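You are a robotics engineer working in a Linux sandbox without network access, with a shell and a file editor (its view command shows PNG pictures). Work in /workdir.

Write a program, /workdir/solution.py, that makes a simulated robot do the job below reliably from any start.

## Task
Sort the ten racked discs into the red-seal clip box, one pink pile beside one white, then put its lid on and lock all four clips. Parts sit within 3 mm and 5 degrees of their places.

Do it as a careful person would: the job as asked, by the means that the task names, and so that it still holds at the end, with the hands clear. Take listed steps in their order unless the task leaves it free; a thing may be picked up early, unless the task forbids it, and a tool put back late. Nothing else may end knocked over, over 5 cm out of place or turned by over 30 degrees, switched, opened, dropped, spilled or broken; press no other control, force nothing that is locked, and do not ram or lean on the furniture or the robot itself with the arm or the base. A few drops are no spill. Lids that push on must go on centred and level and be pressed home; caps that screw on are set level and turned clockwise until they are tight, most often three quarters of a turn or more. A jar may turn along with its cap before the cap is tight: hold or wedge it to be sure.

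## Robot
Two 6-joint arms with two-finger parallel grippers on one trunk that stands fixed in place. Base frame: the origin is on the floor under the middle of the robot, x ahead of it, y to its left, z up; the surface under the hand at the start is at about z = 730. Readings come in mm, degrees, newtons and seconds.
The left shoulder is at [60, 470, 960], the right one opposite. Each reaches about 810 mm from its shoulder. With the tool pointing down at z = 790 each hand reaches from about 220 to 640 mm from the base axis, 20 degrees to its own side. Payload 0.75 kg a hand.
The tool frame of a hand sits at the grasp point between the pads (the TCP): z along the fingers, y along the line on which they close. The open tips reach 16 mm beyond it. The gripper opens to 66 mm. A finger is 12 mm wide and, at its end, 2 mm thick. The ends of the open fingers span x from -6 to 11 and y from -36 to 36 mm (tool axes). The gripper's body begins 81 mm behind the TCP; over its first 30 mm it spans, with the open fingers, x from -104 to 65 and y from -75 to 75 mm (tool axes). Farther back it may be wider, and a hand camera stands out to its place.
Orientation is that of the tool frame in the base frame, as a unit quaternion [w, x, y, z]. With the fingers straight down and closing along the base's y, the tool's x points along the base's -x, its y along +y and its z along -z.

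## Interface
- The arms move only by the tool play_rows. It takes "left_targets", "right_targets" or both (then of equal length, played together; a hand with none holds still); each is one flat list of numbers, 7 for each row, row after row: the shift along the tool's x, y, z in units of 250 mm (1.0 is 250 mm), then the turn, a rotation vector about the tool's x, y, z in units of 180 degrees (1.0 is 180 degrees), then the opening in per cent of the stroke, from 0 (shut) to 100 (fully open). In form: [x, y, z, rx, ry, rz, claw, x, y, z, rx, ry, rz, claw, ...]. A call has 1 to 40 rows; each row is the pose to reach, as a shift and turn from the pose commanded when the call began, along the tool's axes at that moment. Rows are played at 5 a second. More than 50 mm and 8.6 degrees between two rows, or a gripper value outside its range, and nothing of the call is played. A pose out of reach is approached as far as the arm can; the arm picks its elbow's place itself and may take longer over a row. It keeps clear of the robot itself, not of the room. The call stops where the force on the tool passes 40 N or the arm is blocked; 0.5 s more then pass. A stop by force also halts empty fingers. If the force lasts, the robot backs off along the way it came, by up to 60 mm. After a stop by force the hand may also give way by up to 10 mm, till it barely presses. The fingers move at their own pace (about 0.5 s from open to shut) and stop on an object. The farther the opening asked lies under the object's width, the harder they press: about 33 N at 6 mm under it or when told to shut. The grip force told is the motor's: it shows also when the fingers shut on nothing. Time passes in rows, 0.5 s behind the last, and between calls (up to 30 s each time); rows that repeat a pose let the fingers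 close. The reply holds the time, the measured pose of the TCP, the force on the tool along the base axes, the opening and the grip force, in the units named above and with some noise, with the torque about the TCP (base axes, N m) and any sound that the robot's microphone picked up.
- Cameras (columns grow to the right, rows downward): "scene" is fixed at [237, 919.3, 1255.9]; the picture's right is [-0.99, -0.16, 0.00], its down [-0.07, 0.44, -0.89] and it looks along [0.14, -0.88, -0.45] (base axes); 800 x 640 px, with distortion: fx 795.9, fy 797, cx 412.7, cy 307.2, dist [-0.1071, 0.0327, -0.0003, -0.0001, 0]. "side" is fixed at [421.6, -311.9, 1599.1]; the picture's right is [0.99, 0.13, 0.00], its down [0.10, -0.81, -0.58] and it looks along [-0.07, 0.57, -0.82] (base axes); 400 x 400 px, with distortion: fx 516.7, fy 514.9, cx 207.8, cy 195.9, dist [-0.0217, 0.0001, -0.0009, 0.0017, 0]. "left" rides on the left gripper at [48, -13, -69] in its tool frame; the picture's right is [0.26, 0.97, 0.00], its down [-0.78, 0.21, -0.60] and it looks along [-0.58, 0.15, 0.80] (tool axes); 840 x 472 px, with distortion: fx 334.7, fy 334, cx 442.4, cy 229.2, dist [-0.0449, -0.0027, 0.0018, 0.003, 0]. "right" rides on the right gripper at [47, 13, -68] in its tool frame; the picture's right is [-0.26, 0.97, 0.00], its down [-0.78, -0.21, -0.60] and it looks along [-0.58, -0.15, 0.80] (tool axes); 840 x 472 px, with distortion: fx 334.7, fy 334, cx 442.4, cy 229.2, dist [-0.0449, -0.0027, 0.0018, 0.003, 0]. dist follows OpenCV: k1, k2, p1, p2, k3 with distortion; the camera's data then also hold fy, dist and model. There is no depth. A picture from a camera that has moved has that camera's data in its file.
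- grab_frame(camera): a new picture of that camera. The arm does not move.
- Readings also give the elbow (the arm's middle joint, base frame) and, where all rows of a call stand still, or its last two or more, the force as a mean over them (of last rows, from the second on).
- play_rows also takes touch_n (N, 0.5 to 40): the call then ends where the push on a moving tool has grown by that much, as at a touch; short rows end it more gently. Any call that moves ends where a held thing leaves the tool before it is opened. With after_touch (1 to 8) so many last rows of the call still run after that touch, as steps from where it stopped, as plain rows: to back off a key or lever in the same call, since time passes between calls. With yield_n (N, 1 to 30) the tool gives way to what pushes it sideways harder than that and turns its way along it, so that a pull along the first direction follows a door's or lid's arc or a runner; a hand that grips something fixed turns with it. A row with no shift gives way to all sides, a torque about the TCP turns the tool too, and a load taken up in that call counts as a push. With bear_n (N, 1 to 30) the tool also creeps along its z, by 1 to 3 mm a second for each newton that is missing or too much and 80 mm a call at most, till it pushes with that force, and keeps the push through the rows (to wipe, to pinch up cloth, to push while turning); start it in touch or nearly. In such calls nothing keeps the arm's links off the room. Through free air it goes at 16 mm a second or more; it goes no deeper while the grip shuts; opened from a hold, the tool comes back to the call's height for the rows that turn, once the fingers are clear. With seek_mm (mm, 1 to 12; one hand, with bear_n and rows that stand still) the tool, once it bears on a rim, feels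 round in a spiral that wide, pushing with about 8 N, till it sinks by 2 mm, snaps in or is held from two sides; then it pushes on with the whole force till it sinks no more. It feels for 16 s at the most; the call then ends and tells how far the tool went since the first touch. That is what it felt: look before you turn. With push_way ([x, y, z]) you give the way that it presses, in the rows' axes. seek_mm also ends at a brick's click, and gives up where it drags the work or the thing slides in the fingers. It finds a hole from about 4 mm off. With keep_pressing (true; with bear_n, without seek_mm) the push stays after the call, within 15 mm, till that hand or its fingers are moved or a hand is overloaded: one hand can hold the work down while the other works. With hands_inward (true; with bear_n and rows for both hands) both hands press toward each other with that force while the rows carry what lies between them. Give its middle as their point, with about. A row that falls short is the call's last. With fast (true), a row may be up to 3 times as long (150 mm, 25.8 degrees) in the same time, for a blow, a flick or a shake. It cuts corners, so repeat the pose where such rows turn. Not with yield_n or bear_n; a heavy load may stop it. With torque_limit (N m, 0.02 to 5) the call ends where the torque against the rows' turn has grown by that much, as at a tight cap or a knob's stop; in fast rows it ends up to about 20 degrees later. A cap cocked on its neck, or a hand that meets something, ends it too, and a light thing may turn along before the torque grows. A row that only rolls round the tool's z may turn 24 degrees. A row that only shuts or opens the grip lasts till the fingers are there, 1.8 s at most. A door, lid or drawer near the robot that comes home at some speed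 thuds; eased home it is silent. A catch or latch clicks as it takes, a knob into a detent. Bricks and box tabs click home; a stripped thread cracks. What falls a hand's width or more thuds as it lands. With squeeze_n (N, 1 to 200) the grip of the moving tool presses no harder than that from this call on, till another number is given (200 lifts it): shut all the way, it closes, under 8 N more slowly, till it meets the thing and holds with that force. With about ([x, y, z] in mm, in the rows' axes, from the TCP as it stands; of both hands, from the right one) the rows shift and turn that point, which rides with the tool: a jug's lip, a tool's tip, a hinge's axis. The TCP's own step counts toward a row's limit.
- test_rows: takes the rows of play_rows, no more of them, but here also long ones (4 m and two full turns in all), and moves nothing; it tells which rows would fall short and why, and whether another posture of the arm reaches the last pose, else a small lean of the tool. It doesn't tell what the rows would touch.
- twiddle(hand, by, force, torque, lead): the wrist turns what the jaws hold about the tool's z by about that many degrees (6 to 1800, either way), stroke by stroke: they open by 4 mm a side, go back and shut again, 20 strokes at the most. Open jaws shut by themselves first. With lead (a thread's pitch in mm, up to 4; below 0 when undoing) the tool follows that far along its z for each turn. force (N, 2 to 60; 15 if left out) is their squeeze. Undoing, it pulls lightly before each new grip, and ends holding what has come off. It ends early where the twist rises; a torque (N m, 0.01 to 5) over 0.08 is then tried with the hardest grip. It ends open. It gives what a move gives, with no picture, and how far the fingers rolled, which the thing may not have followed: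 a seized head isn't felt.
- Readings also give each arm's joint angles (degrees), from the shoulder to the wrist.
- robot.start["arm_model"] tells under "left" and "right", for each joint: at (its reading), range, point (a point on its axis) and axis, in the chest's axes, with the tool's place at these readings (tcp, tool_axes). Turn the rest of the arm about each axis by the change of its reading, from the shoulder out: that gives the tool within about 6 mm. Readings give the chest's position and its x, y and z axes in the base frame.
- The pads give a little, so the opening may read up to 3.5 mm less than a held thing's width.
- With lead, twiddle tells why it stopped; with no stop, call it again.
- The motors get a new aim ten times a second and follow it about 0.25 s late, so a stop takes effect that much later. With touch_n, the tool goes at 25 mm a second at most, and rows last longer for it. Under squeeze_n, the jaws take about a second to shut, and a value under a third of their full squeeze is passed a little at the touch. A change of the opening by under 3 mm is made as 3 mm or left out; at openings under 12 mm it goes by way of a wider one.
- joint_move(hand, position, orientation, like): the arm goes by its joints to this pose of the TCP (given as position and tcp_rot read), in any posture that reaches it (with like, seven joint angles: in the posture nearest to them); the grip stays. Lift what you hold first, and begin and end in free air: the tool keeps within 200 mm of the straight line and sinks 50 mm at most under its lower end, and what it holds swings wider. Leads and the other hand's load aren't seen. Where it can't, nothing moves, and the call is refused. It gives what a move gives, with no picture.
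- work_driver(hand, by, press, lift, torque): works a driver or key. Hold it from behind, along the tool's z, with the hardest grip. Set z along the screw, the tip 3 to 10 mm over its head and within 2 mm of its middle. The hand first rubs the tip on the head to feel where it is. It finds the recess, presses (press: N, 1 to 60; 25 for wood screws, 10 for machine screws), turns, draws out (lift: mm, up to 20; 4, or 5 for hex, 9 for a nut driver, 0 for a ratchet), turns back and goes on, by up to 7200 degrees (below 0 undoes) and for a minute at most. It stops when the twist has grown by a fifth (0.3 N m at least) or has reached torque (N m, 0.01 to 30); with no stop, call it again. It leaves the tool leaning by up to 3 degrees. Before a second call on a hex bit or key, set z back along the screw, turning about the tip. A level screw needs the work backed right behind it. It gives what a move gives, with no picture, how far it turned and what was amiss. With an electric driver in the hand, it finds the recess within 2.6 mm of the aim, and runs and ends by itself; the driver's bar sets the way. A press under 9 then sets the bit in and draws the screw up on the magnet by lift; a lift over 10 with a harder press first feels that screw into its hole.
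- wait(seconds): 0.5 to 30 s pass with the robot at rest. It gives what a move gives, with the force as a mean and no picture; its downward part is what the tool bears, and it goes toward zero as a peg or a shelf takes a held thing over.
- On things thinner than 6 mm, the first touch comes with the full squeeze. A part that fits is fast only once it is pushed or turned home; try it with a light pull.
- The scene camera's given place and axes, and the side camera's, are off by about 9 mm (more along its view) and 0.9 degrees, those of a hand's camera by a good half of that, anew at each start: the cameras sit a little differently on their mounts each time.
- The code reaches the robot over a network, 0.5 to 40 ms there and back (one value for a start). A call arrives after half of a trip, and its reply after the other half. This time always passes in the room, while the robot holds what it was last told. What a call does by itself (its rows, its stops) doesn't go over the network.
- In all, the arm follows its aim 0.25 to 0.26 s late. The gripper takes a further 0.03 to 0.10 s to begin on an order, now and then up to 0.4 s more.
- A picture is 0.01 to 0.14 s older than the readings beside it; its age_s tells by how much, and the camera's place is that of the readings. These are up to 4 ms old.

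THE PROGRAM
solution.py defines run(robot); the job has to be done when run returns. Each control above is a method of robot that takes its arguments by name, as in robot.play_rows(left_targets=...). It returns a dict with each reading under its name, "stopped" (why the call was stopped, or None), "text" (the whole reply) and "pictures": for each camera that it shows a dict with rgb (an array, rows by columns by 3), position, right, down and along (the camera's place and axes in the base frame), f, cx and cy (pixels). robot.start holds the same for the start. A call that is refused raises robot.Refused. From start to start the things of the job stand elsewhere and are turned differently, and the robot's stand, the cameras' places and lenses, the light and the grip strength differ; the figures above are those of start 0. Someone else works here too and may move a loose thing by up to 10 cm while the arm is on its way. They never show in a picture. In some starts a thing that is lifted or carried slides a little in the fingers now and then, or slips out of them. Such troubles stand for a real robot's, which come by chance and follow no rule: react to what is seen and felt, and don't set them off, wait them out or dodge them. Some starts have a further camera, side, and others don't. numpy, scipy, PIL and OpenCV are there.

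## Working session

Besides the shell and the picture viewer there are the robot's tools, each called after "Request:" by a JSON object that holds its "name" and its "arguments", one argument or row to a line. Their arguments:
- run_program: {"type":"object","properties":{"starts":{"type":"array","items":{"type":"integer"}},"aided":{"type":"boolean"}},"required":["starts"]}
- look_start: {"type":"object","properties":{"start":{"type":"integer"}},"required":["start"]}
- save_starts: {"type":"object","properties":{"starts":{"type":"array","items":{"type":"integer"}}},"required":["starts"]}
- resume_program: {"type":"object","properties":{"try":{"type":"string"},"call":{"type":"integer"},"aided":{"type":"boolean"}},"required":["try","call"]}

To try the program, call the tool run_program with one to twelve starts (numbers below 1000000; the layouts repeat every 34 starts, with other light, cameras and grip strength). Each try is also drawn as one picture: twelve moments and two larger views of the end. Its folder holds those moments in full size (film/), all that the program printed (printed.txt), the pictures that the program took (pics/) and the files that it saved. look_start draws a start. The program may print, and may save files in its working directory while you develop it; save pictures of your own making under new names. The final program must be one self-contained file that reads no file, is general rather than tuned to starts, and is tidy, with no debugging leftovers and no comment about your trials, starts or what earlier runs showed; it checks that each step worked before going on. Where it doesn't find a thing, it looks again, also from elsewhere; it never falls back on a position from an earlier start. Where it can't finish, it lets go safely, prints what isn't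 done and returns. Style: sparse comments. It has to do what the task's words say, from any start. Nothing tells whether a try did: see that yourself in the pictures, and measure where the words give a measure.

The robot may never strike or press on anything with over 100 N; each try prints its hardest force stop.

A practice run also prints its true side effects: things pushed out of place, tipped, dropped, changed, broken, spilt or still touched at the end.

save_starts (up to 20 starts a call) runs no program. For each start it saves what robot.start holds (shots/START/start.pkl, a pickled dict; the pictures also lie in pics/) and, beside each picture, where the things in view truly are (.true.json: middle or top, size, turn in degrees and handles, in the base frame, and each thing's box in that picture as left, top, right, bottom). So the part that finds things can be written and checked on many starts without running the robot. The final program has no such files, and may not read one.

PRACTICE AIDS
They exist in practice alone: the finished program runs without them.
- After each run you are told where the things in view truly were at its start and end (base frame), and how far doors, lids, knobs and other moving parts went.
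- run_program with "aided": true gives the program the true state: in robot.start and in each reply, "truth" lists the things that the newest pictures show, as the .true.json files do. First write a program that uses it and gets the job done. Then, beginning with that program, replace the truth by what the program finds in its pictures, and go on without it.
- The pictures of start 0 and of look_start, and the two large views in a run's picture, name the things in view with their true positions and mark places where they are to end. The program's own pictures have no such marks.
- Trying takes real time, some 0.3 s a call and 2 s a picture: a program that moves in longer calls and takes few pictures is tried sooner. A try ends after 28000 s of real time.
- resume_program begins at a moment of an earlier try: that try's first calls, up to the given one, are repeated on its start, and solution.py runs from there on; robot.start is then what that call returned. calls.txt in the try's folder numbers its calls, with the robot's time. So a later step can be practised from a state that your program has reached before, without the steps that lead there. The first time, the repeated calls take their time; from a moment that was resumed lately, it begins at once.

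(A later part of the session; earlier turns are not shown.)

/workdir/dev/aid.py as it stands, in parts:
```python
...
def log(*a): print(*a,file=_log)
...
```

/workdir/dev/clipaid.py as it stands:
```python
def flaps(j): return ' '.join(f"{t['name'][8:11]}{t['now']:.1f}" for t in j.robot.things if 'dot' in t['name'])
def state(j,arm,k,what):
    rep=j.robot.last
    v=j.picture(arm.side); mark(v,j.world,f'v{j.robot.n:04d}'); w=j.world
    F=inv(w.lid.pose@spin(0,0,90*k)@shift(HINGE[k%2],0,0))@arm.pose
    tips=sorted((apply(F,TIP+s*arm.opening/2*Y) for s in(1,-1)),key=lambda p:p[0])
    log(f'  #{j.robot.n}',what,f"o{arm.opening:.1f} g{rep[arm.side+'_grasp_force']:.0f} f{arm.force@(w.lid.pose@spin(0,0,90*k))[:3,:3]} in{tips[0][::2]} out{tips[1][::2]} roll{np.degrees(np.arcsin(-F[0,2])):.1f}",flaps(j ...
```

Request:
{"name": "run_program", "arguments": {
  "starts": [175,170,157,156,161,87,164,153],
  "aided": true
}}

```text
start 175: the program ran to its end; ended at 2528 s after 1468 calls; force stops 3, the hardest at 40 N; side effects: none; picture: runs/110_start175/film.png
truly, at the start (base frame, mm): red-seal clip box middle [328.0, 109.0, 760.0], turned -126.0 degrees; greeting disc middle [238.0, 319.0, 775.0], turned -83.0 degrees; greeting disc middle [274.0, 323.0, 775.0], turned -83.0 degrees; greeting disc middle [310.0, 328.0, 775.0], turned -83.0 degrees; greeting disc middle [345.0, 332.0, 775.0], turned -83.0 degrees; greeting disc middle [381.0, 337.0, 775.0], turned -83.0 degrees; greeting disc middle [268.0, -64.0, 775.0], turned -82.0 degrees; greeting disc middle [304.0, -60.0, 775.0], turned -82.0 degrees; greeting disc middle [339.0, -55.0, 775.0], turned -82.0 degrees; greeting disc middle [375.0, -50.0, 775.0], turned -82.0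 degrees; greeting disc middle [411.0, -45.0, 775.0], turned -82.0 degrees; red-seal lid middle [499.0, 141.0, 776.0], turned -84.0 degrees; disc rack middle [339.0, -55.0, 744.0], turned -82.0 degrees; red lid one-dot clip middle [509.0, 49.0, 780.0], turned to 0.0 degrees (shut 90.0, open 0.0); red lid four-dot clip middle [435.0, 135.0, 780.0], turned to 0.0 degrees (shut 90.0, open 0.0); disc rack middle [310.0, 328.0, 744.0], turned -83.0 degrees
truly, at the end (base frame, mm): red-seal clip box middle [319.0, 112.0, 760.0], turned -46.0 degrees; greeting disc middle [238.0, 319.0, 775.0], turned -83.0 degrees; greeting disc middle [274.0, 323.0, 775.0], turned -83.0 degrees; greeting disc middle [293.0, 135.0, 733.0], turned 18.0 degrees; greeting disc middle [345.0, 332.0, 775.0], turned -83.0 degrees; greeting disc middle [381.0, 337.0, 775.0], turned -83.0 degrees; greeting disc middle [268.0, -64.0, 775.0], turned -82.0 degrees; greeting disc middle [304.0, -60.0, 775.0], turned -82.0 degrees; greeting disc middle [340.0, 84.0, 733.0], turned 36.0 degrees; greeting disc middle [375.0, -50.0, 775.0], turned -82.0 degrees; greeting disc middle [411.0, -45.0, 775.0], turned -82.0 degrees; red-seal lid middle [319.0, 112.0, 792.0], turned -46.0 degrees; red lid four-dot clip middle [279.0, 73.0, 785.0], turned to 90.0 degrees (shut 90.0, open 0.0); red lid three-dot clip middle [261.0, 171.0, 785.0], turned to 90.0 degrees (shut 90.0, open 0.0); red lid two-dot clip middle [359.0, 150.0, 785.0], turned to 90.0 degrees (shut 90.0, open 0.0); red lid one-dot clip middle [376.0, 52.0, 785.0], turned to 90.0 degrees (shut 90.0, open 0.0)
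truly, parts that move: red lid one-dot clip turns from 90 (shut) to 0 (open) degrees: 0 at the start, 0 to 90 on the way, 90 at the end; red lid four-dot clip turns from 90 (shut) to 0 (open) degrees: 0 at the start, 0 to 90 on the way, 90 at the end; red lid three-dot clip turns from 90 (shut) to 0 (open) degrees: 0 at the start, 0 to 90 on the way, 90 at the end; red lid two-dot clip turns from 90 (shut) to 0 (open) degrees: 0 at the start, 0 to 90 on the way, 90 at the end

start 170: the program ran to its end; ended at 2563 s after 1536 calls; force stops 0; side effects: none; picture: runs/110_start170/film.png
truly, at the start (base frame, mm): red-seal clip box middle [394.0, 158.0, 760.0], turned -133.0 degrees; greeting disc middle [428.0, 398.0, 775.0], turned -115.0 degrees; greeting disc middle [461.0, 383.0, 775.0], turned -115.0 degrees; greeting disc middle [494.0, 368.0, 775.0], turned -115.0 degrees; greeting disc middle [526.0, 353.0, 775.0], turned -115.0 degrees; greeting disc middle [559.0, 338.0, 775.0], turned -115.0 degrees; greeting disc middle [327.0, -4.0, 775.0], turned -90.0 degrees; greeting disc middle [363.0, -4.0, 775.0], turned -90.0 degrees; greeting disc middle [399.0, -4.0, 775.0], turned -90.0 degrees; greeting disc middle [435.0, -5.0, 775.0], turned -90.0 degrees; greeting disc middle [471.0, -5.0, 775.0], turned -90.0 degrees; red-seal lid middle [564.0, 180.0, 776.0], turned -96.0 degrees; disc rack middle [399.0, -4.0, 744.0], turned -90.0 degrees; disc rack middle [494.0, 368.0, 744.0], turned -115.0 degrees; red lid three-dot clip middle [574.0, 272.0, 780.0], turned to 0.0 degrees (shut 90.0, open 0.0); red lid four-dot clip middle [500.0, 187.0, 780.0], turned to 0.0 degrees (shut 90.0, open 0.0)
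truly, at the end (base frame, mm): red-seal clip box middle [382.0, 154.0, 760.0], turned -125.0 degrees; greeting disc middle [429.0, 397.0, 775.0], turned -114.0 degrees; greeting disc middle [358.0, 127.0, 733.0], turned 137.0 degrees; greeting disc middle [400.0, 182.0, 733.0], turned 152.0 degrees; greeting disc middle [527.0, 353.0, 775.0], turned -114.0 degrees; greeting disc middle [560.0, 338.0, 775.0], turned -114.0 degrees; greeting disc middle [327.0, -4.0, 775.0], turned -90.0 degrees; greeting disc middle [363.0, -4.0, 775.0], turned -90.0 degrees; greeting disc middle [399.0, -4.0, 775.0], turned -90.0 degrees; greeting disc middle [435.0, -5.0, 775.0], turned -90.0 degrees; greeting disc middle [471.0, -5.0, 775.0], turned -90.0 degrees; red-seal lid middle [382.0, 154.0, 792.0], turned -125.0 degrees; red lid three-dot clip middle [429.0, 221.0, 785.0], turned to 90.0 degrees (shut 90.0, open 0.0); red lid four-dot clip middle [336.0, 186.0, 785.0], turned to 90.0 degrees (shut 90.0, open 0.0); red lid two-dot clip middle [427.0, 122.0, 785.0], turned to 90.0 degrees (shut 90.0, open 0.0); lid block middle [564.0, 180.0, 752.0], turned -96.0 degrees
truly, parts that move: red lid three-dot clip turns from 90 (shut) to 0 (open) degrees: 0 at the start, 0 to 90 on the way, 90 at the end; red lid four-dot clip turns from 90 (shut) to 0 (open) degrees: 0 at the start, 0 to 90 on the way, 90 at the end; red lid one-dot clip turns from 90 (shut) to 0 (open) degrees: 0 at the start, 0 to 90 on the way, 90 at the end; red lid two-dot clip turns from 90 (shut) to 0 (open) degrees: 0 at the start, 0 to 90 on the way, 90 at the end

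start 157: the program ran to its end; ended at 2935 s after 1532 calls; force stops 5, the hardest at 40 N; side effects: none; picture: runs/110_start157/film.png
truly, at the start (base frame, mm): red-seal clip box middle [311.0, 50.0, 760.0], turned 148.0 degrees; greeting disc middle [349.0, 252.0, 775.0], turned -111.0 degrees; greeting disc middle [382.0, 239.0, 775.0], turned -111.0 degrees; greeting disc middle [416.0, 226.0, 775.0], turned -111.0 degrees; greeting disc middle [449.0, 212.0, 775.0], turned -111.0 degrees; greeting disc middle [483.0, 199.0, 775.0], turned -111.0 degrees; greeting disc middle [339.0, -179.0, 775.0], turned -64.0 degrees; greeting disc middle [371.0, -163.0, 775.0], turned -64.0 degrees; greeting disc middle [404.0, -147.0, 775.0], turned -64.0 degrees; greeting disc middle [436.0, -131.0, 775.0], turned -64.0 degrees; greeting disc middle [468.0, -115.0, 775.0], turned -64.0 degrees; red-seal lid middle [489.0, 40.0, 776.0], turned -91.0 degrees; red lid three-dot clip middle [491.0, 133.0, 780.0], turned to 0.0 degrees (shut 90.0, open 0.0); disc rack middle [416.0, 226.0, 744.0], turned -111.0 degrees; red lid four-dot clip middle [424.0, 42.0, 780.0], turned to 0.0 degrees (shut 90.0, open 0.0); disc rack middle [404.0, -147.0, 744.0], turned -64.0 degrees
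truly, at the end (base frame, mm): red-seal clip box middle [287.0, 68.0, 760.0], turned 152.0 degrees; greeting disc middle [353.0, 251.0, 775.0], turned -112.0 degrees; greeting disc middle [386.0, 237.0, 775.0], turned -112.0 degrees; greeting disc middle [258.0, 85.0, 733.0], turned -111.0 degrees; greeting disc middle [453.0, 210.0, 775.0], turned -112.0 degrees; greeting disc middle [318.0, 49.0, 733.0], turned -127.0 degrees; greeting disc middle [339.0, -179.0, 775.0], turned -64.0 degrees; greeting disc middle [371.0, -163.0, 775.0], turned -64.0 degrees; greeting disc middle [404.0, -147.0, 775.0], turned -64.0 degrees; greeting disc middle [436.0, -131.0, 775.0], turned -64.0 degrees; greeting disc middle [468.0, -115.0, 775.0], turned -64.0 degrees; red-seal lid middle [287.0, 68.0, 792.0], turned 152.0 degrees; red lid two-dot clip middle [261.0, 19.0, 785.0], turned to 90.0 degrees (shut 90.0, open 0.0); red lid one-dot clip middle [214.0, 107.0, 785.0], turned to 90.0 degrees (shut 90.0, open 0.0); red lid three-dot clip middle [360.0, 29.0, 785.0], turned to 90.0 degrees (shut 90.0, open 0.0); red lid four-dot clip middle [313.0, 117.0, 785.0], turned to 90.0 degrees (shut 90.0, open 0.0)
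truly, parts that move: red lid three-dot clip turns from 90 (shut) to 0 (open) degrees: 0 at the start, 0 to 90 on the way, 90 at the end; red lid four-dot clip turns from 90 (shut) to 0 (open) degrees: 0 at the start, 0 to 90 on the way, 90 at the end; red lid one-dot clip turns from 90 (shut) to 0 (open) degrees: 0 at the start, 0 to 90 on the way, 90 at the end; red lid two-dot clip turns from 90 (shut) to 0 (open) degrees: 0 at the start, 0 to 90 on the way, 90 at the end

start 156: the program ran to its end; ended at 3295 s after 1603 calls; force stops 0; side effects: none; picture: runs/110_start156/film.png
truly, at the start (base frame, mm): red-seal clip box middle [352.0, 151.0, 760.0], turned -81.0 degrees; greeting disc middle [352.0, 358.0, 775.0], turned -95.0 degrees; greeting disc middle [388.0, 355.0, 775.0], turned -95.0 degrees; greeting disc middle [424.0, 352.0, 775.0], turned -95.0 degrees; greeting disc middle [460.0, 349.0, 775.0], turned -95.0 degrees; greeting disc middle [496.0, 345.0, 775.0], turned -95.0 degrees; greeting disc middle [296.0, 0.0, 775.0], turned -90.0 degrees; greeting disc middle [332.0, 0.0, 775.0], turned -90.0 degrees; greeting disc middle [368.0, 0.0, 775.0], turned -90.0 degrees; greeting disc middle [404.0, 0.0, 775.0], turned -90.0 degrees; greeting disc middle [440.0, -1.0, 775.0], turned -90.0 degrees; red-seal lid middle [487.0, 164.0, 776.0], turned -81.0 degrees; disc rack middle [368.0, 0.0, 744.0], turned -90.0 degrees; red lid one-dot clip middle [502.0, 72.0, 780.0], turned to 0.0 degrees (shut 90.0, open 0.0); red lid four-dot clip middle [423.0, 153.0, 780.0], turned to 0.0 degrees (shut 90.0, open 0.0); red lid three-dot clip middle [472.0, 255.0, 780.0], turned to 0.0 degrees (shut 90.0, open 0.0)
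truly, at the end (base frame, mm): red-seal clip box middle [347.0, 116.0, 760.0], turned -93.0 degrees; greeting disc middle [352.0, 358.0, 775.0], turned -95.0 degrees; greeting disc middle [388.0, 355.0, 775.0], turned -95.0 degrees; greeting disc middle [351.0, 149.0, 733.0], turned -173.0 degrees; greeting disc middle [460.0, 349.0, 775.0], turned -95.0 degrees; greeting disc middle [496.0, 345.0, 775.0], turned -95.0 degrees; greeting disc middle [354.0, 80.0, 733.0], turned 7.0 degrees; greeting disc middle [332.0, -3.0, 775.0], turned -91.0 degrees; greeting disc middle [367.0, -4.0, 776.0], turned -91.0 degrees; greeting disc middle [404.0, -3.0, 775.0], turned -91.0 degrees; greeting disc middle [440.0, -2.0, 775.0], turned -91.0 degrees; red-seal lid middle [347.0, 116.0, 792.0], turned -93.0 degrees; red lid two-dot clip middle [402.0, 113.0, 785.0], turned to 90.0 degrees (shut 90.0, open 0.0); red lid one-dot clip middle [344.0, 33.0, 785.0], turned to 90.0 degrees (shut 90.0, open 0.0); red lid three-dot clip middle [351.0, 198.0, 785.0], turned to 90.0 degrees (shut 90.0, open 0.0); red lid four-dot clip middle [292.0, 118.0, 785.0], turned to 90.0 degrees (shut 90.0, open 0.0)
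truly, parts that move: red lid one-dot clip turns from 90 (shut) to 0 (open) degrees: 0 at the start, 0 to 90 on the way, 90 at the end; red lid four-dot clip turns from 90 (shut) to 0 (open) degrees: 0 at the start, 0 to 90 on the way, 90 at the end; red lid three-dot clip turns from 90 (shut) to 0 (open) degrees: 0 at the start, 0 to 90 on the way, 90 at the end; red lid two-dot clip turns from 90 (shut) to 0 (open) degrees: 0 at the start, 0 to 90 on the way, 90 at the end

start 161: the program ran to its end; ended at 2859 s after 1516 calls; force stops 2, the hardest at 40 N; side effects: none; picture: runs/110_start161/film.png
truly, at the start (base frame, mm): red-seal clip box middle [325.0, 152.0, 760.0], turned 136.0 degrees; greeting disc middle [289.0, 365.0, 775.0], turned -83.0 degrees; greeting disc middle [325.0, 369.0, 775.0], turned -83.0 degrees; greeting disc middle [361.0, 374.0, 775.0], turned -83.0 degrees; greeting disc middle [396.0, 378.0, 775.0], turned -83.0 degrees; greeting disc middle [432.0, 382.0, 775.0], turned -83.0 degrees; greeting disc middle [259.0, -16.0, 775.0], turned -94.0 degrees; greeting disc middle [295.0, -18.0, 775.0], turned -94.0 degrees; greeting disc middle [331.0, -21.0, 775.0], turned -94.0 degrees; greeting disc middle [367.0, -24.0, 775.0], turned -94.0 degrees; greeting disc middle [403.0, -26.0, 775.0], turned -94.0 degrees; red-seal lid middle [503.0, 188.0, 776.0], turned -91.0 degrees; disc rack middle [361.0, 374.0, 744.0], turned -83.0 degrees; red lid three-dot clip middle [504.0, 280.0, 780.0], turned to 0.0 degrees (shut 90.0, open 0.0); disc rack middle [331.0, -21.0, 744.0], turned -94.0 degrees; red lid four-dot clip middle [438.0, 188.0, 780.0], turned to 0.0 degrees (shut 90.0, open 0.0)
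truly, at the end (base frame, mm): red-seal clip box middle [293.0, 156.0, 760.0], turned 148.0 degrees; greeting disc middle [290.0, 365.0, 775.0], turned -83.0 degrees; greeting disc middle [326.0, 369.0, 775.0], turned -83.0 degrees; greeting disc middle [266.0, 177.0, 733.0], turned -115.0 degrees; greeting disc middle [397.0, 378.0, 775.0], turned -83.0 degrees; greeting disc middle [433.0, 382.0, 775.0], turned -83.0 degrees; greeting disc middle [259.0, -16.0, 775.0], turned -94.0 degrees; greeting disc middle [295.0, -18.0, 775.0], turned -94.0 degrees; greeting disc middle [326.0, 142.0, 733.0], turned -131.0 degrees; greeting disc middle [367.0, -24.0, 775.0], turned -94.0 degrees; greeting disc middle [403.0, -26.0, 775.0], turned -94.0 degrees; red-seal lid middle [293.0, 156.0, 792.0], turned -32.0 degrees; red lid two-dot clip middle [323.0, 203.0, 785.0], turned to 90.0 degrees (shut 90.0, open 0.0); red lid one-dot clip middle [363.0, 112.0, 785.0], turned to 90.0 degrees (shut 90.0, open 0.0); red lid three-dot clip middle [223.0, 200.0, 785.0], turned to 90.0 degrees (shut 90.0, open 0.0); red lid four-dot clip middle [264.0, 109.0, 785.0], turned to 90.0 degrees (shut 90.0, open 0.0)
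truly, parts that move: red lid three-dot clip turns from 90 (shut) to 0 (open) degrees: 0 at the start, 0 to 90 on the way, 90 at the end; red lid four-dot clip turns from 90 (shut) to 0 (open) degrees: 0 at the start, 0 to 90 on the way, 90 at the end; red lid one-dot clip turns from 90 (shut) to 0 (open) degrees: 0 at the start, 0 to 90 on the way, 90 at the end; red lid two-dot clip turns from 90 (shut) to 0 (open) degrees: 0 at the start, 0 to 90 on the way, 90 at the end

start 87: the program ran to its end; ended at 330 s after 212 calls; force stops 0; side effects: none; picture: runs/110_start87/film.png
truly, at the start (base frame, mm): red-seal clip box middle [318.0, 47.0, 760.0], turned -7.0 degrees; greeting disc middle [223.0, 238.0, 775.0], turned -91.0 degrees; greeting disc middle [259.0, 238.0, 775.0], turned -91.0 degrees; greeting disc middle [295.0, 237.0, 775.0], turned -91.0 degrees; greeting disc middle [331.0, 236.0, 775.0], turned -91.0 degrees; greeting disc middle [367.0, 235.0, 775.0], turned -91.0 degrees; greeting disc middle [389.0, -159.0, 775.0], turned -110.0 degrees; greeting disc middle [423.0, -171.0, 775.0], turned -110.0 degrees; greeting disc middle [457.0, -184.0, 775.0], turned -110.0 degrees; greeting disc middle [490.0, -196.0, 775.0], turned -110.0 degrees; greeting disc middle [524.0, -208.0, 775.0], turned -110.0 degrees; red-seal lid middle [494.0, 68.0, 776.0], turned -85.0 degrees; red lid four-dot clip middle [429.0, 62.0, 780.0], turned to 0.0 degrees (shut 90.0, open 0.0); disc rack middle [295.0, 237.0, 744.0], turned -91.0 degrees; red lid three-dot clip middle [485.0, 160.0, 780.0], turned to 0.0 degrees (shut 90.0, open 0.0); disc rack middle [457.0, -184.0, 744.0], turned -110.0 degrees
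truly, at the end (base frame, mm): red-seal clip box middle [308.0, 74.0, 760.0], turned -7.0 degrees; greeting disc middle [224.0, 238.0, 775.0], turned -91.0 degrees; greeting disc middle [343.0, 69.0, 733.0], turned -105.0 degrees; greeting disc middle [272.0, 77.0, 733.0], turned -90.0 degrees; greeting disc middle [332.0, 236.0, 775.0], turned -91.0 degrees; greeting disc middle [368.0, 235.0, 775.0], turned -91.0 degrees; greeting disc middle [389.0, -159.0, 775.0], turned -110.0 degrees; greeting disc middle [423.0, -171.0, 775.0], turned -110.0 degrees; greeting disc middle [457.0, -184.0, 775.0], turned -110.0 degrees; greeting disc middle [490.0, -196.0, 775.0], turned -110.0 degrees; greeting disc middle [524.0, -208.0, 775.0], turned -110.0 degrees; red-seal lid middle [308.0, 74.0, 792.0], turned -7.0 degrees; red lid four-dot clip middle [301.0, 19.0, 785.0], turned to 90.0 degrees (shut 90.0, open 0.0); red lid one-dot clip middle [390.0, 64.0, 785.0], turned to 90.0 degrees (shut 90.0, open 0.0); red lid three-dot clip middle [224.0, 85.0, 785.0], turned to 77.5 degrees (shut 90.0, open 0.0); red lid two-dot clip middle [315.0, 129.0, 785.0], turned to 90.0 degrees (shut 90.0, open 0.0)
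truly, parts that move: red lid four-dot clip turns from 90 (shut) to 0 (open) degrees: 0 at the start, 0 to 90 on the way, 90 at the end; red lid three-dot clip turns from 90 (shut) to 0 (open) degrees: 0 at the start, 0 to 78.3 on the way, 77.5 at the end; red lid one-dot clip turns from 90 (shut) to 0 (open) degrees: 0 at the start, 0 to 90 on the way, 90 at the end; red lid two-dot clip turns from 90 (shut) to 0 (open) degrees: 0 at the start, 0 to 90 on the way, 90 at the end

start 164: the program ran to its end; ended at 2683 s after 1527 calls; force stops 3, the hardest at 40 N; side effects: red box flap1 is still touched; picture: runs/110_start164/film.png
truly, at the start (base frame, mm): red-seal clip box middle [362.0, -11.0, 760.0], turned 8.0 degrees; greeting disc middle [383.0, 224.0, 775.0], turned -99.0 degrees; greeting disc middle [418.0, 219.0, 775.0], turned -99.0 degrees; greeting disc middle [454.0, 213.0, 775.0], turned -99.0 degrees; greeting disc middle [489.0, 207.0, 775.0], turned -99.0 degrees; greeting disc middle [525.0, 201.0, 775.0], turned -99.0 degrees; greeting disc middle [295.0, -157.0, 775.0], turned -101.0 degrees; greeting disc middle [330.0, -164.0, 775.0], turned -101.0 degrees; greeting disc middle [365.0, -171.0, 775.0], turned -101.0 degrees; greeting disc middle [401.0, -178.0, 775.0], turned -101.0 degrees; greeting disc middle [436.0, -185.0, 775.0], turned -101.0 degrees; red-seal lid middle [530.0, 26.0, 776.0], turned -91.0 degrees; disc rack middle [365.0, -171.0, 744.0], turned -101.0 degrees; red lid one-dot clip middle [528.0, -66.0, 780.0], turned to 0.0 degrees (shut 90.0, open 0.0); red lid four-dot clip middle [465.0, 27.0, 780.0], turned to 0.0 degrees (shut 90.0, open 0.0); red lid three-dot clip middle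 [531.0, 119.0, 780.0], turned to 0.0 degrees (shut 90.0, open 0.0)
truly, at the end (base frame, mm): red-seal clip box middle [259.0, -12.0, 760.0], turned 0.0 degrees; greeting disc middle [383.0, 224.0, 775.0], turned -99.0 degrees; greeting disc middle [419.0, 218.0, 775.0], turned -99.0 degrees; greeting disc middle [294.0, -19.0, 733.0], turned -99.0 degrees; greeting disc middle [490.0, 207.0, 775.0], turned -99.0 degrees; greeting disc middle [224.0, -14.0, 733.0], turned -85.0 degrees; greeting disc middle [295.0, -157.0, 775.0], turned -101.0 degrees; greeting disc middle [330.0, -164.0, 775.0], turned -101.0 degrees; greeting disc middle [365.0, -171.0, 775.0], turned -101.0 degrees; greeting disc middle [401.0, -178.0, 775.0], turned -101.0 degrees; greeting disc middle [436.0, -185.0, 775.0], turned -101.0 degrees; red-seal lid middle [259.0, -12.0, 792.0], turned 180.0 degrees; red lid two-dot clip middle [258.0, -67.0, 785.0], turned to 90.0 degrees (shut 90.0, open 0.0); red lid three-dot clip middle [341.0, -12.0, 785.0], turned to 90.0 degrees (shut 90.0, open 0.0); red lid four-dot clip middle [259.0, 43.0, 785.0], turned to 90.0 degrees (shut 90.0, open 0.0); red lid one-dot clip middle [176.0, -12.0, 785.0], turned to 90.0 degrees (shut 90.0, open 0.0)
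truly, parts that move: red lid one-dot clip turns from 90 (shut) to 0 (open) degrees: 0 at the start, 0 to 90 on the way, 90 at the end; red lid four-dot clip turns from 90 (shut) to 0 (open) degrees: 0 at the start, 0 to 90 on the way, 90 at the end; red lid three-dot clip turns from 90 (shut) to 0 (open) degrees: 0 at the start, 0 to 90 on the way, 90 at the end; red lid two-dot clip turns from 90 (shut) to 0 (open) degrees: 0 at the start, 0 to 90 on the way, 90 at the end

start 153: the program ran to its end; ended at 2839 s after 1597 calls; force stops 0; side effects: none; picture: runs/110_start153/film.png
truly, at the start (base frame, mm): red-seal clip box middle [358.0, 193.0, 760.0], turned -84.0 degrees; greeting disc middle [265.0, 352.0, 775.0], turned -75.0 degrees; greeting disc middle [300.0, 361.0, 775.0], turned -75.0 degrees; greeting disc middle [335.0, 371.0, 775.0], turned -75.0 degrees; greeting disc middle [370.0, 380.0, 775.0], turned -75.0 degrees; greeting disc middle [404.0, 389.0, 775.0], turned -75.0 degrees; greeting disc middle [261.0, 45.0, 775.0], turned -98.0 degrees; greeting disc middle [296.0, 40.0, 775.0], turned -98.0 degrees; greeting disc middle [332.0, 35.0, 775.0], turned -98.0 degrees; greeting disc middle [368.0, 30.0, 775.0], turned -98.0 degrees; greeting disc middle [403.0, 25.0, 775.0], turned -98.0 degrees; red-seal lid middle [493.0, 197.0, 776.0], turned -84.0 degrees; disc rack middle [332.0, 35.0, 744.0], turned -98.0 degrees; red lid four-dot clip middle [429.0, 191.0, 780.0], turned to 0.0 degrees (shut 90.0, open 0.0); red lid one-dot clip middle [503.0, 105.0, 780.0], turned to 0.0 degrees (shut 90.0, open 0.0); disc rack middle [335.0, 371.0, 744.0], turned -75.0 degrees
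truly, at the end (base frame, mm): red-seal clip box middle [354.0, 206.0, 760.0], turned -77.0 degrees; greeting disc middle [265.0, 352.0, 775.0], turned -75.0 degrees; greeting disc middle [300.0, 361.0, 775.0], turned -75.0 degrees; greeting disc middle [341.0, 238.0, 733.0], turned 12.0 degrees; greeting disc middle [370.0, 380.0, 775.0], turned -75.0 degrees; greeting disc middle [404.0, 389.0, 775.0], turned -75.0 degrees; greeting disc middle [260.0, 45.0, 775.0], turned -98.0 degrees; greeting disc middle [296.0, 40.0, 775.0], turned -98.0 degrees; greeting disc middle [359.0, 171.0, 733.0], turned 26.0 degrees; greeting disc middle [367.0, 30.0, 775.0], turned -98.0 degrees; greeting disc middle [403.0, 25.0, 775.0], turned -98.0 degrees; red-seal lid middle [354.0, 206.0, 792.0], turned -77.0 degrees; red lid three-dot clip middle [336.0, 287.0, 785.0], turned to 90.0 degrees (shut 90.0, open 0.0); red lid two-dot clip middle [408.0, 218.0, 785.0], turned to 90.0 degrees (shut 90.0, open 0.0); red lid four-dot clip middle [300.0, 194.0, 785.0], turned to 90.0 degrees (shut 90.0, open 0.0); disc rack middle [335.0, 371.0, 744.0], turned -75.0 degrees
truly, parts that move: red lid four-dot clip turns from 90 (shut) to 0 (open) degrees: 0 at the start, 0 to 90 on the way, 90 at the end; red lid one-dot clip turns from 90 (shut) to 0 (open) degrees: 0 at the start, 0 to 90 on the way, 90 at the end; red lid three-dot clip turns from 90 (shut) to 0 (open) degrees: 0 at the start, 0 to 90 on the way, 90 at the end; red lid two-dot clip turns from 90 (shut) to 0 (open) degrees: 0 at the start, 0 to 90 on the way, 90 at the end
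```

```bash
cd /workdir; cat > /tmp/j.py <<'EOF'
import glob,collections,numpy as np,sys
T=collections.defaultdict(list)
for f in sorted(glob.glob(f'/workdir/runs/{sys.argv[1]}_*/log.txt')):
    ev=[]; tr=[]
    for l in open(f):
        if l.startswith('TROUBLE'): tr.append(l.split()[1]+':'+('force' if 'force' in l else l[8:60].strip()))
        if l.startswith('J '):
            l=l.split(); s=float(l[-1][1:]); a=float(l[-2][1:]); d=float(l[-3][1:]); bad=(s>2.5 or a>3.5)
            T[l[1],int(l[3])%2].append((bad,s>5 or a>6,d,float(l[-5][1:])))
            if bad: ev.append(f'{l[1]}/{l[2]}{l[3]},{l[7]}:{d:.0f},{a:.0f},{s:.0f}')
    print(f.split('/')[-2],len(ev),' '.join(ev[:12]),'|',' '.join(tr[:6]))
for k in sorted(T): print(k,len(T[k]),np.sum(T[k],0)[:2],np.round(np.mean(T[k],0)[2:],1))
EOF
python3 /tmp/j.py 110; tail -22 runs/110_start87/log.txt | cut -c1-200
```

```text
110_start153 39 r5/l1,0:5,0,3 r2/l3,0:5,0,3 r5slow/l1,0:6,0,3 r2/l1,0:3,0,4 r5slow/l3,0:7,0,4 r2/l3,0:5,0,3 r5/l3,0:7,0,4 r2/l1,20:4,0,4 r5/l1,20:5,1,4 r5slow/l1,20:4,0,3 r5/l1,0:4,1,6 r2/l3,0:7,0,4 | 
110_start156 85 r2/l3,0:5,0,3 r5/l3,0:6,0,3 r2/l1,0:4,0,3 r5/l1,0:4,1,3 r5/l3,0:6,0,4 r5slow/l3,0:5,0,3 r2/l3,0:6,0,3 r5slow/l1,0:4,0,3 r2/l1,0:4,0,3 r2/l1,0:4,0,3 r5/l1,0:4,0,4 r5slow/l1,0:4,1,7 | 
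110_start157 61 r5/l1,0:5,0,4 r2/l3,0:4,0,3 r5/l3,0:5,0,3 r5slow/l3,0:6,0,4 r5/l1,0:5,0,4 r5slow/l1,0:6,0,3 r2/r3,0:3,0,3 r2/r3,0:3,0,3 r5slow/r3,0:4,0,3 r5/r3,0:4,0,4 r2/l1,0:6,0,4 r5/l3,0:5,1,3 | now:force r5slow:force r2:force nowslow:force now:force now:now the left arm did not get there (it fell short)
110_start161 46 r2/l3,0:6,1,3 r2/l1,0:6,0,3 r2/l3,0:6,0,4 r5/l3,0:6,0,4 r5slow/l3,0:6,0,7 r2/r1,-10:1,0,5 r5/r1,-10:1,0,3 r2/l1,0:5,0,3 r5/l1,0:6,0,3 r5/l1,0:5,1,9 r5slow/l1,0:6,0,4 r5slow/l3,0:6,0,4 | r5slow:force now:force now:now the left arm did not get there (it fell short)
110_start164 41 r2/r3,0:3,0,3 r2/l1,0:4,0,3 r5/l1,0:4,0,3 r2/r3,0:3,1,3 r5/r3,0:3,0,6 r2/l1,0:3,1,3 r5/l1,0:4,0,4 r5slow/l1,0:5,0,3 r5slow/r3,0:4,0,3 r5/l1,0:5,0,3 r2/l1,0:5,0,3 nowslow/r3,0:0,1,3 | r5slow:force r5:force r5:force
110_start170 30 r2/l3,0:5,0,3 r5slow/l3,0:6,0,4 r5/l1,20:4,0,4 r2/l3,0:4,0,3 r5/l3,0:5,0,4 r5slow/l3,0:6,0,4 r2/l1,0:2,1,3 r2/l2,0:6,0,3 r2/l1,10:1,0,3 r5/l3,0:2,1,3 r5slow/l3,0:5,0,4 r2/l3,0:4,0,4 | 
110_start175 29 r2/l3,0:4,1,4 r5/l3,0:4,0,4 r5slow/l3,0:4,0,13 r2/l1,0.0:2,0,4 r2/l0,0:4,1,4 r2/l2,0:4,0,3 r2/l1,0:2,0,3 r5/l1,0:2,0,4 r5slow/l1,0:4,0,3 nowslow/l0,0:15,19,4 r5/l2,0.0:3,1,3 r5slow/l3,0:5,0,3 | r5slow:force nowslow:force nowslow:nowslow the lid has moved r5slow:force
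110_start87 0  | a:a clip did not click no:no arm reaches far enough at the lid no:no arm reaches far enough at the lid no:no arm reaches far enough at the lid no:no arm reaches far enough at the lid no:no arm reaches far enough at the lid
('now', 0) 62 [0. 0.] [1.4 0.3]
('now', 1) 177 [1. 1.] [1.5 0.3]
('nowslow', 0) 62 [2. 1.] [2.  0.3]
('nowslow', 1) 176 [1. 0.] [1.7 0.3]
('r2', 0) 61 [6. 1.] [4.3 2.6]
('r2', 1) 180 [109.   8.] [3.4 2.7]
('r5', 0) 61 [2. 0.] [4. 6.]
('r5', 1) 180 [106.  12.] [3.6 5.7]
('r5slow', 0) 59 [0. 0.] [4.3 6. ]
('r5slow', 1) 179 [104.   5.] [4.1 5.8]
   #146 play_rows None ['heard: snap']
  misfit 0.7 [ 0.7  0.4  0.1 -0.3] true off[0. 0. 0.] yaw1.0 T0 box[319.0, 48.0] -7.0
   #161 play_rows None ['heard: click']
   #172 play_rows None ['heard: click']
   #185 play_rows None ['heard: click']
   #196 play_rows None ["left hand out of reach, approached as far as the arm can: row 8 (row 8: the arm would meet the robot's body; short by 3.0 mm and 2.0 degrees)"]
TROUBLE a clip did not click
TROUBLE no arm reaches far enough at the lid
TROUBLE no arm reaches far enough at the lid
TROUBLE no arm reaches far enough at the lid
TROUBLE no arm reaches far enough at the lid
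TROUBLE no arm reaches far enough at the lid
TROUBLE no arm reaches far enough at the lid
TROUBLE no arm reaches far enough at the lid
TROUBLE no arm reaches far enough at the lid
TROUBLE no arm reaches far enough at the lid
TROUBLE no arm reaches far enough at the lid
TROUBLE no arm reaches far enough at the lid
TROUBLE no arm reaches far enough at the lid
TROUBLE no arm reaches far enough at the lid
J now l 1 -48 0 90 0 o0.4 g15 d2 a1 s0.6
FLAP now
```

```bash
cd /workdir; ls; ls dev dev/src; wc dev/src/*.py; cat dev/mk.sh
```

```text
dev
log.txt
pics
runs
shots
solution.py
start0
dev:
a1.py
a10.py
a2.py
a3.py
a4.py
a5.py
a6.py
a7.py
a8.py
a9.py
aid.py
armerr.pkl
base0.py
clipaid.py
clipstat.py
clipstat2.py
cliptab.py
cyc.py
discs.py
e1.py
e10.py
e11.py
e12.py
e13.py
e14.py
e15.py
e16.py
e17.py
e18.py
e19.py
e2.py
e20.py
e21.py
e22.py
e23.py
e24.py
e3.py
e4.py
e5.py
e6.py
e7.py
e8.py
e9.py
finger.pkl
full.py
jolt.py
kraw.py
kst.py
kstat.py
lay.py
lg.sh
lidlog.sh
load.py
m.png
m1.png
mc.sh
mk.sh
mont.py
mounts.pkl
old
p1.py
p10.py
p11.py
p12.py
p13.py
p2.py
p3.py
p4.py
p5.py
p6.py
p7.py
p8.py
p9.py
phase.py
piles.py
plot.py
rep.py
res.py
seat.py
smoke.py
src
src_bak_ctx10
src_bak_ctx11
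src_bak_ctx12
src_bak_ctx13
src_bak_ctx5
src_bak_ctx8
src_bak_ctx9
sub.py
summ.py
sumr.py
sweep.py
t1.py
t_113.py
t_131.py
t_bad.py
t_bench.py
t_f.py
t_fin.py
t_flaps.py
t_force.py
t_haze.py
t_haze2.py
t_jolt.py
t_jolt2.py
t_lays.py
t_lays2.py
t_lean.py
t_let.py
t_mount.py
t_mount2.py
t_mount3.py
t_mount4.py
t_p10.py
t_plan.py
t_plan2.py
t_rack.py
t_rackfp.py
t_rackfp2.py
t_sc.py
t_sc2.py
t_search.py
t_seat.py
t_slid.py
t_slip.py
t_slip2.py
t_survey.py
t_wall.py
t_wall2.py
t_wall3.py
t_wall4.py
t_wall5.py
t_wall6.py
tile.py
vis0.py

dev/src:
00_head.py
10_vision.py
20_arm.py
30_world.py
40_plan.py
50_robot.py
60_job.py
  119   381  2755 dev/src/00_head.py
  309  2062 14590 dev/src/10_vision.py
  131   775  5998 dev/src/20_arm.py
  359  2315 18216 dev/src/30_world.py
  159  1064  8070 dev/src/40_plan.py
  158   859  7553 dev/src/50_robot.py
  836  4876 41263 dev/src/60_job.py
 2071 12332 98445 total
#!/bin/bash
cd /workdir; cat dev/src/*.py dev/aid.py dev/clipaid.py dev/$1.py > solution.py
```

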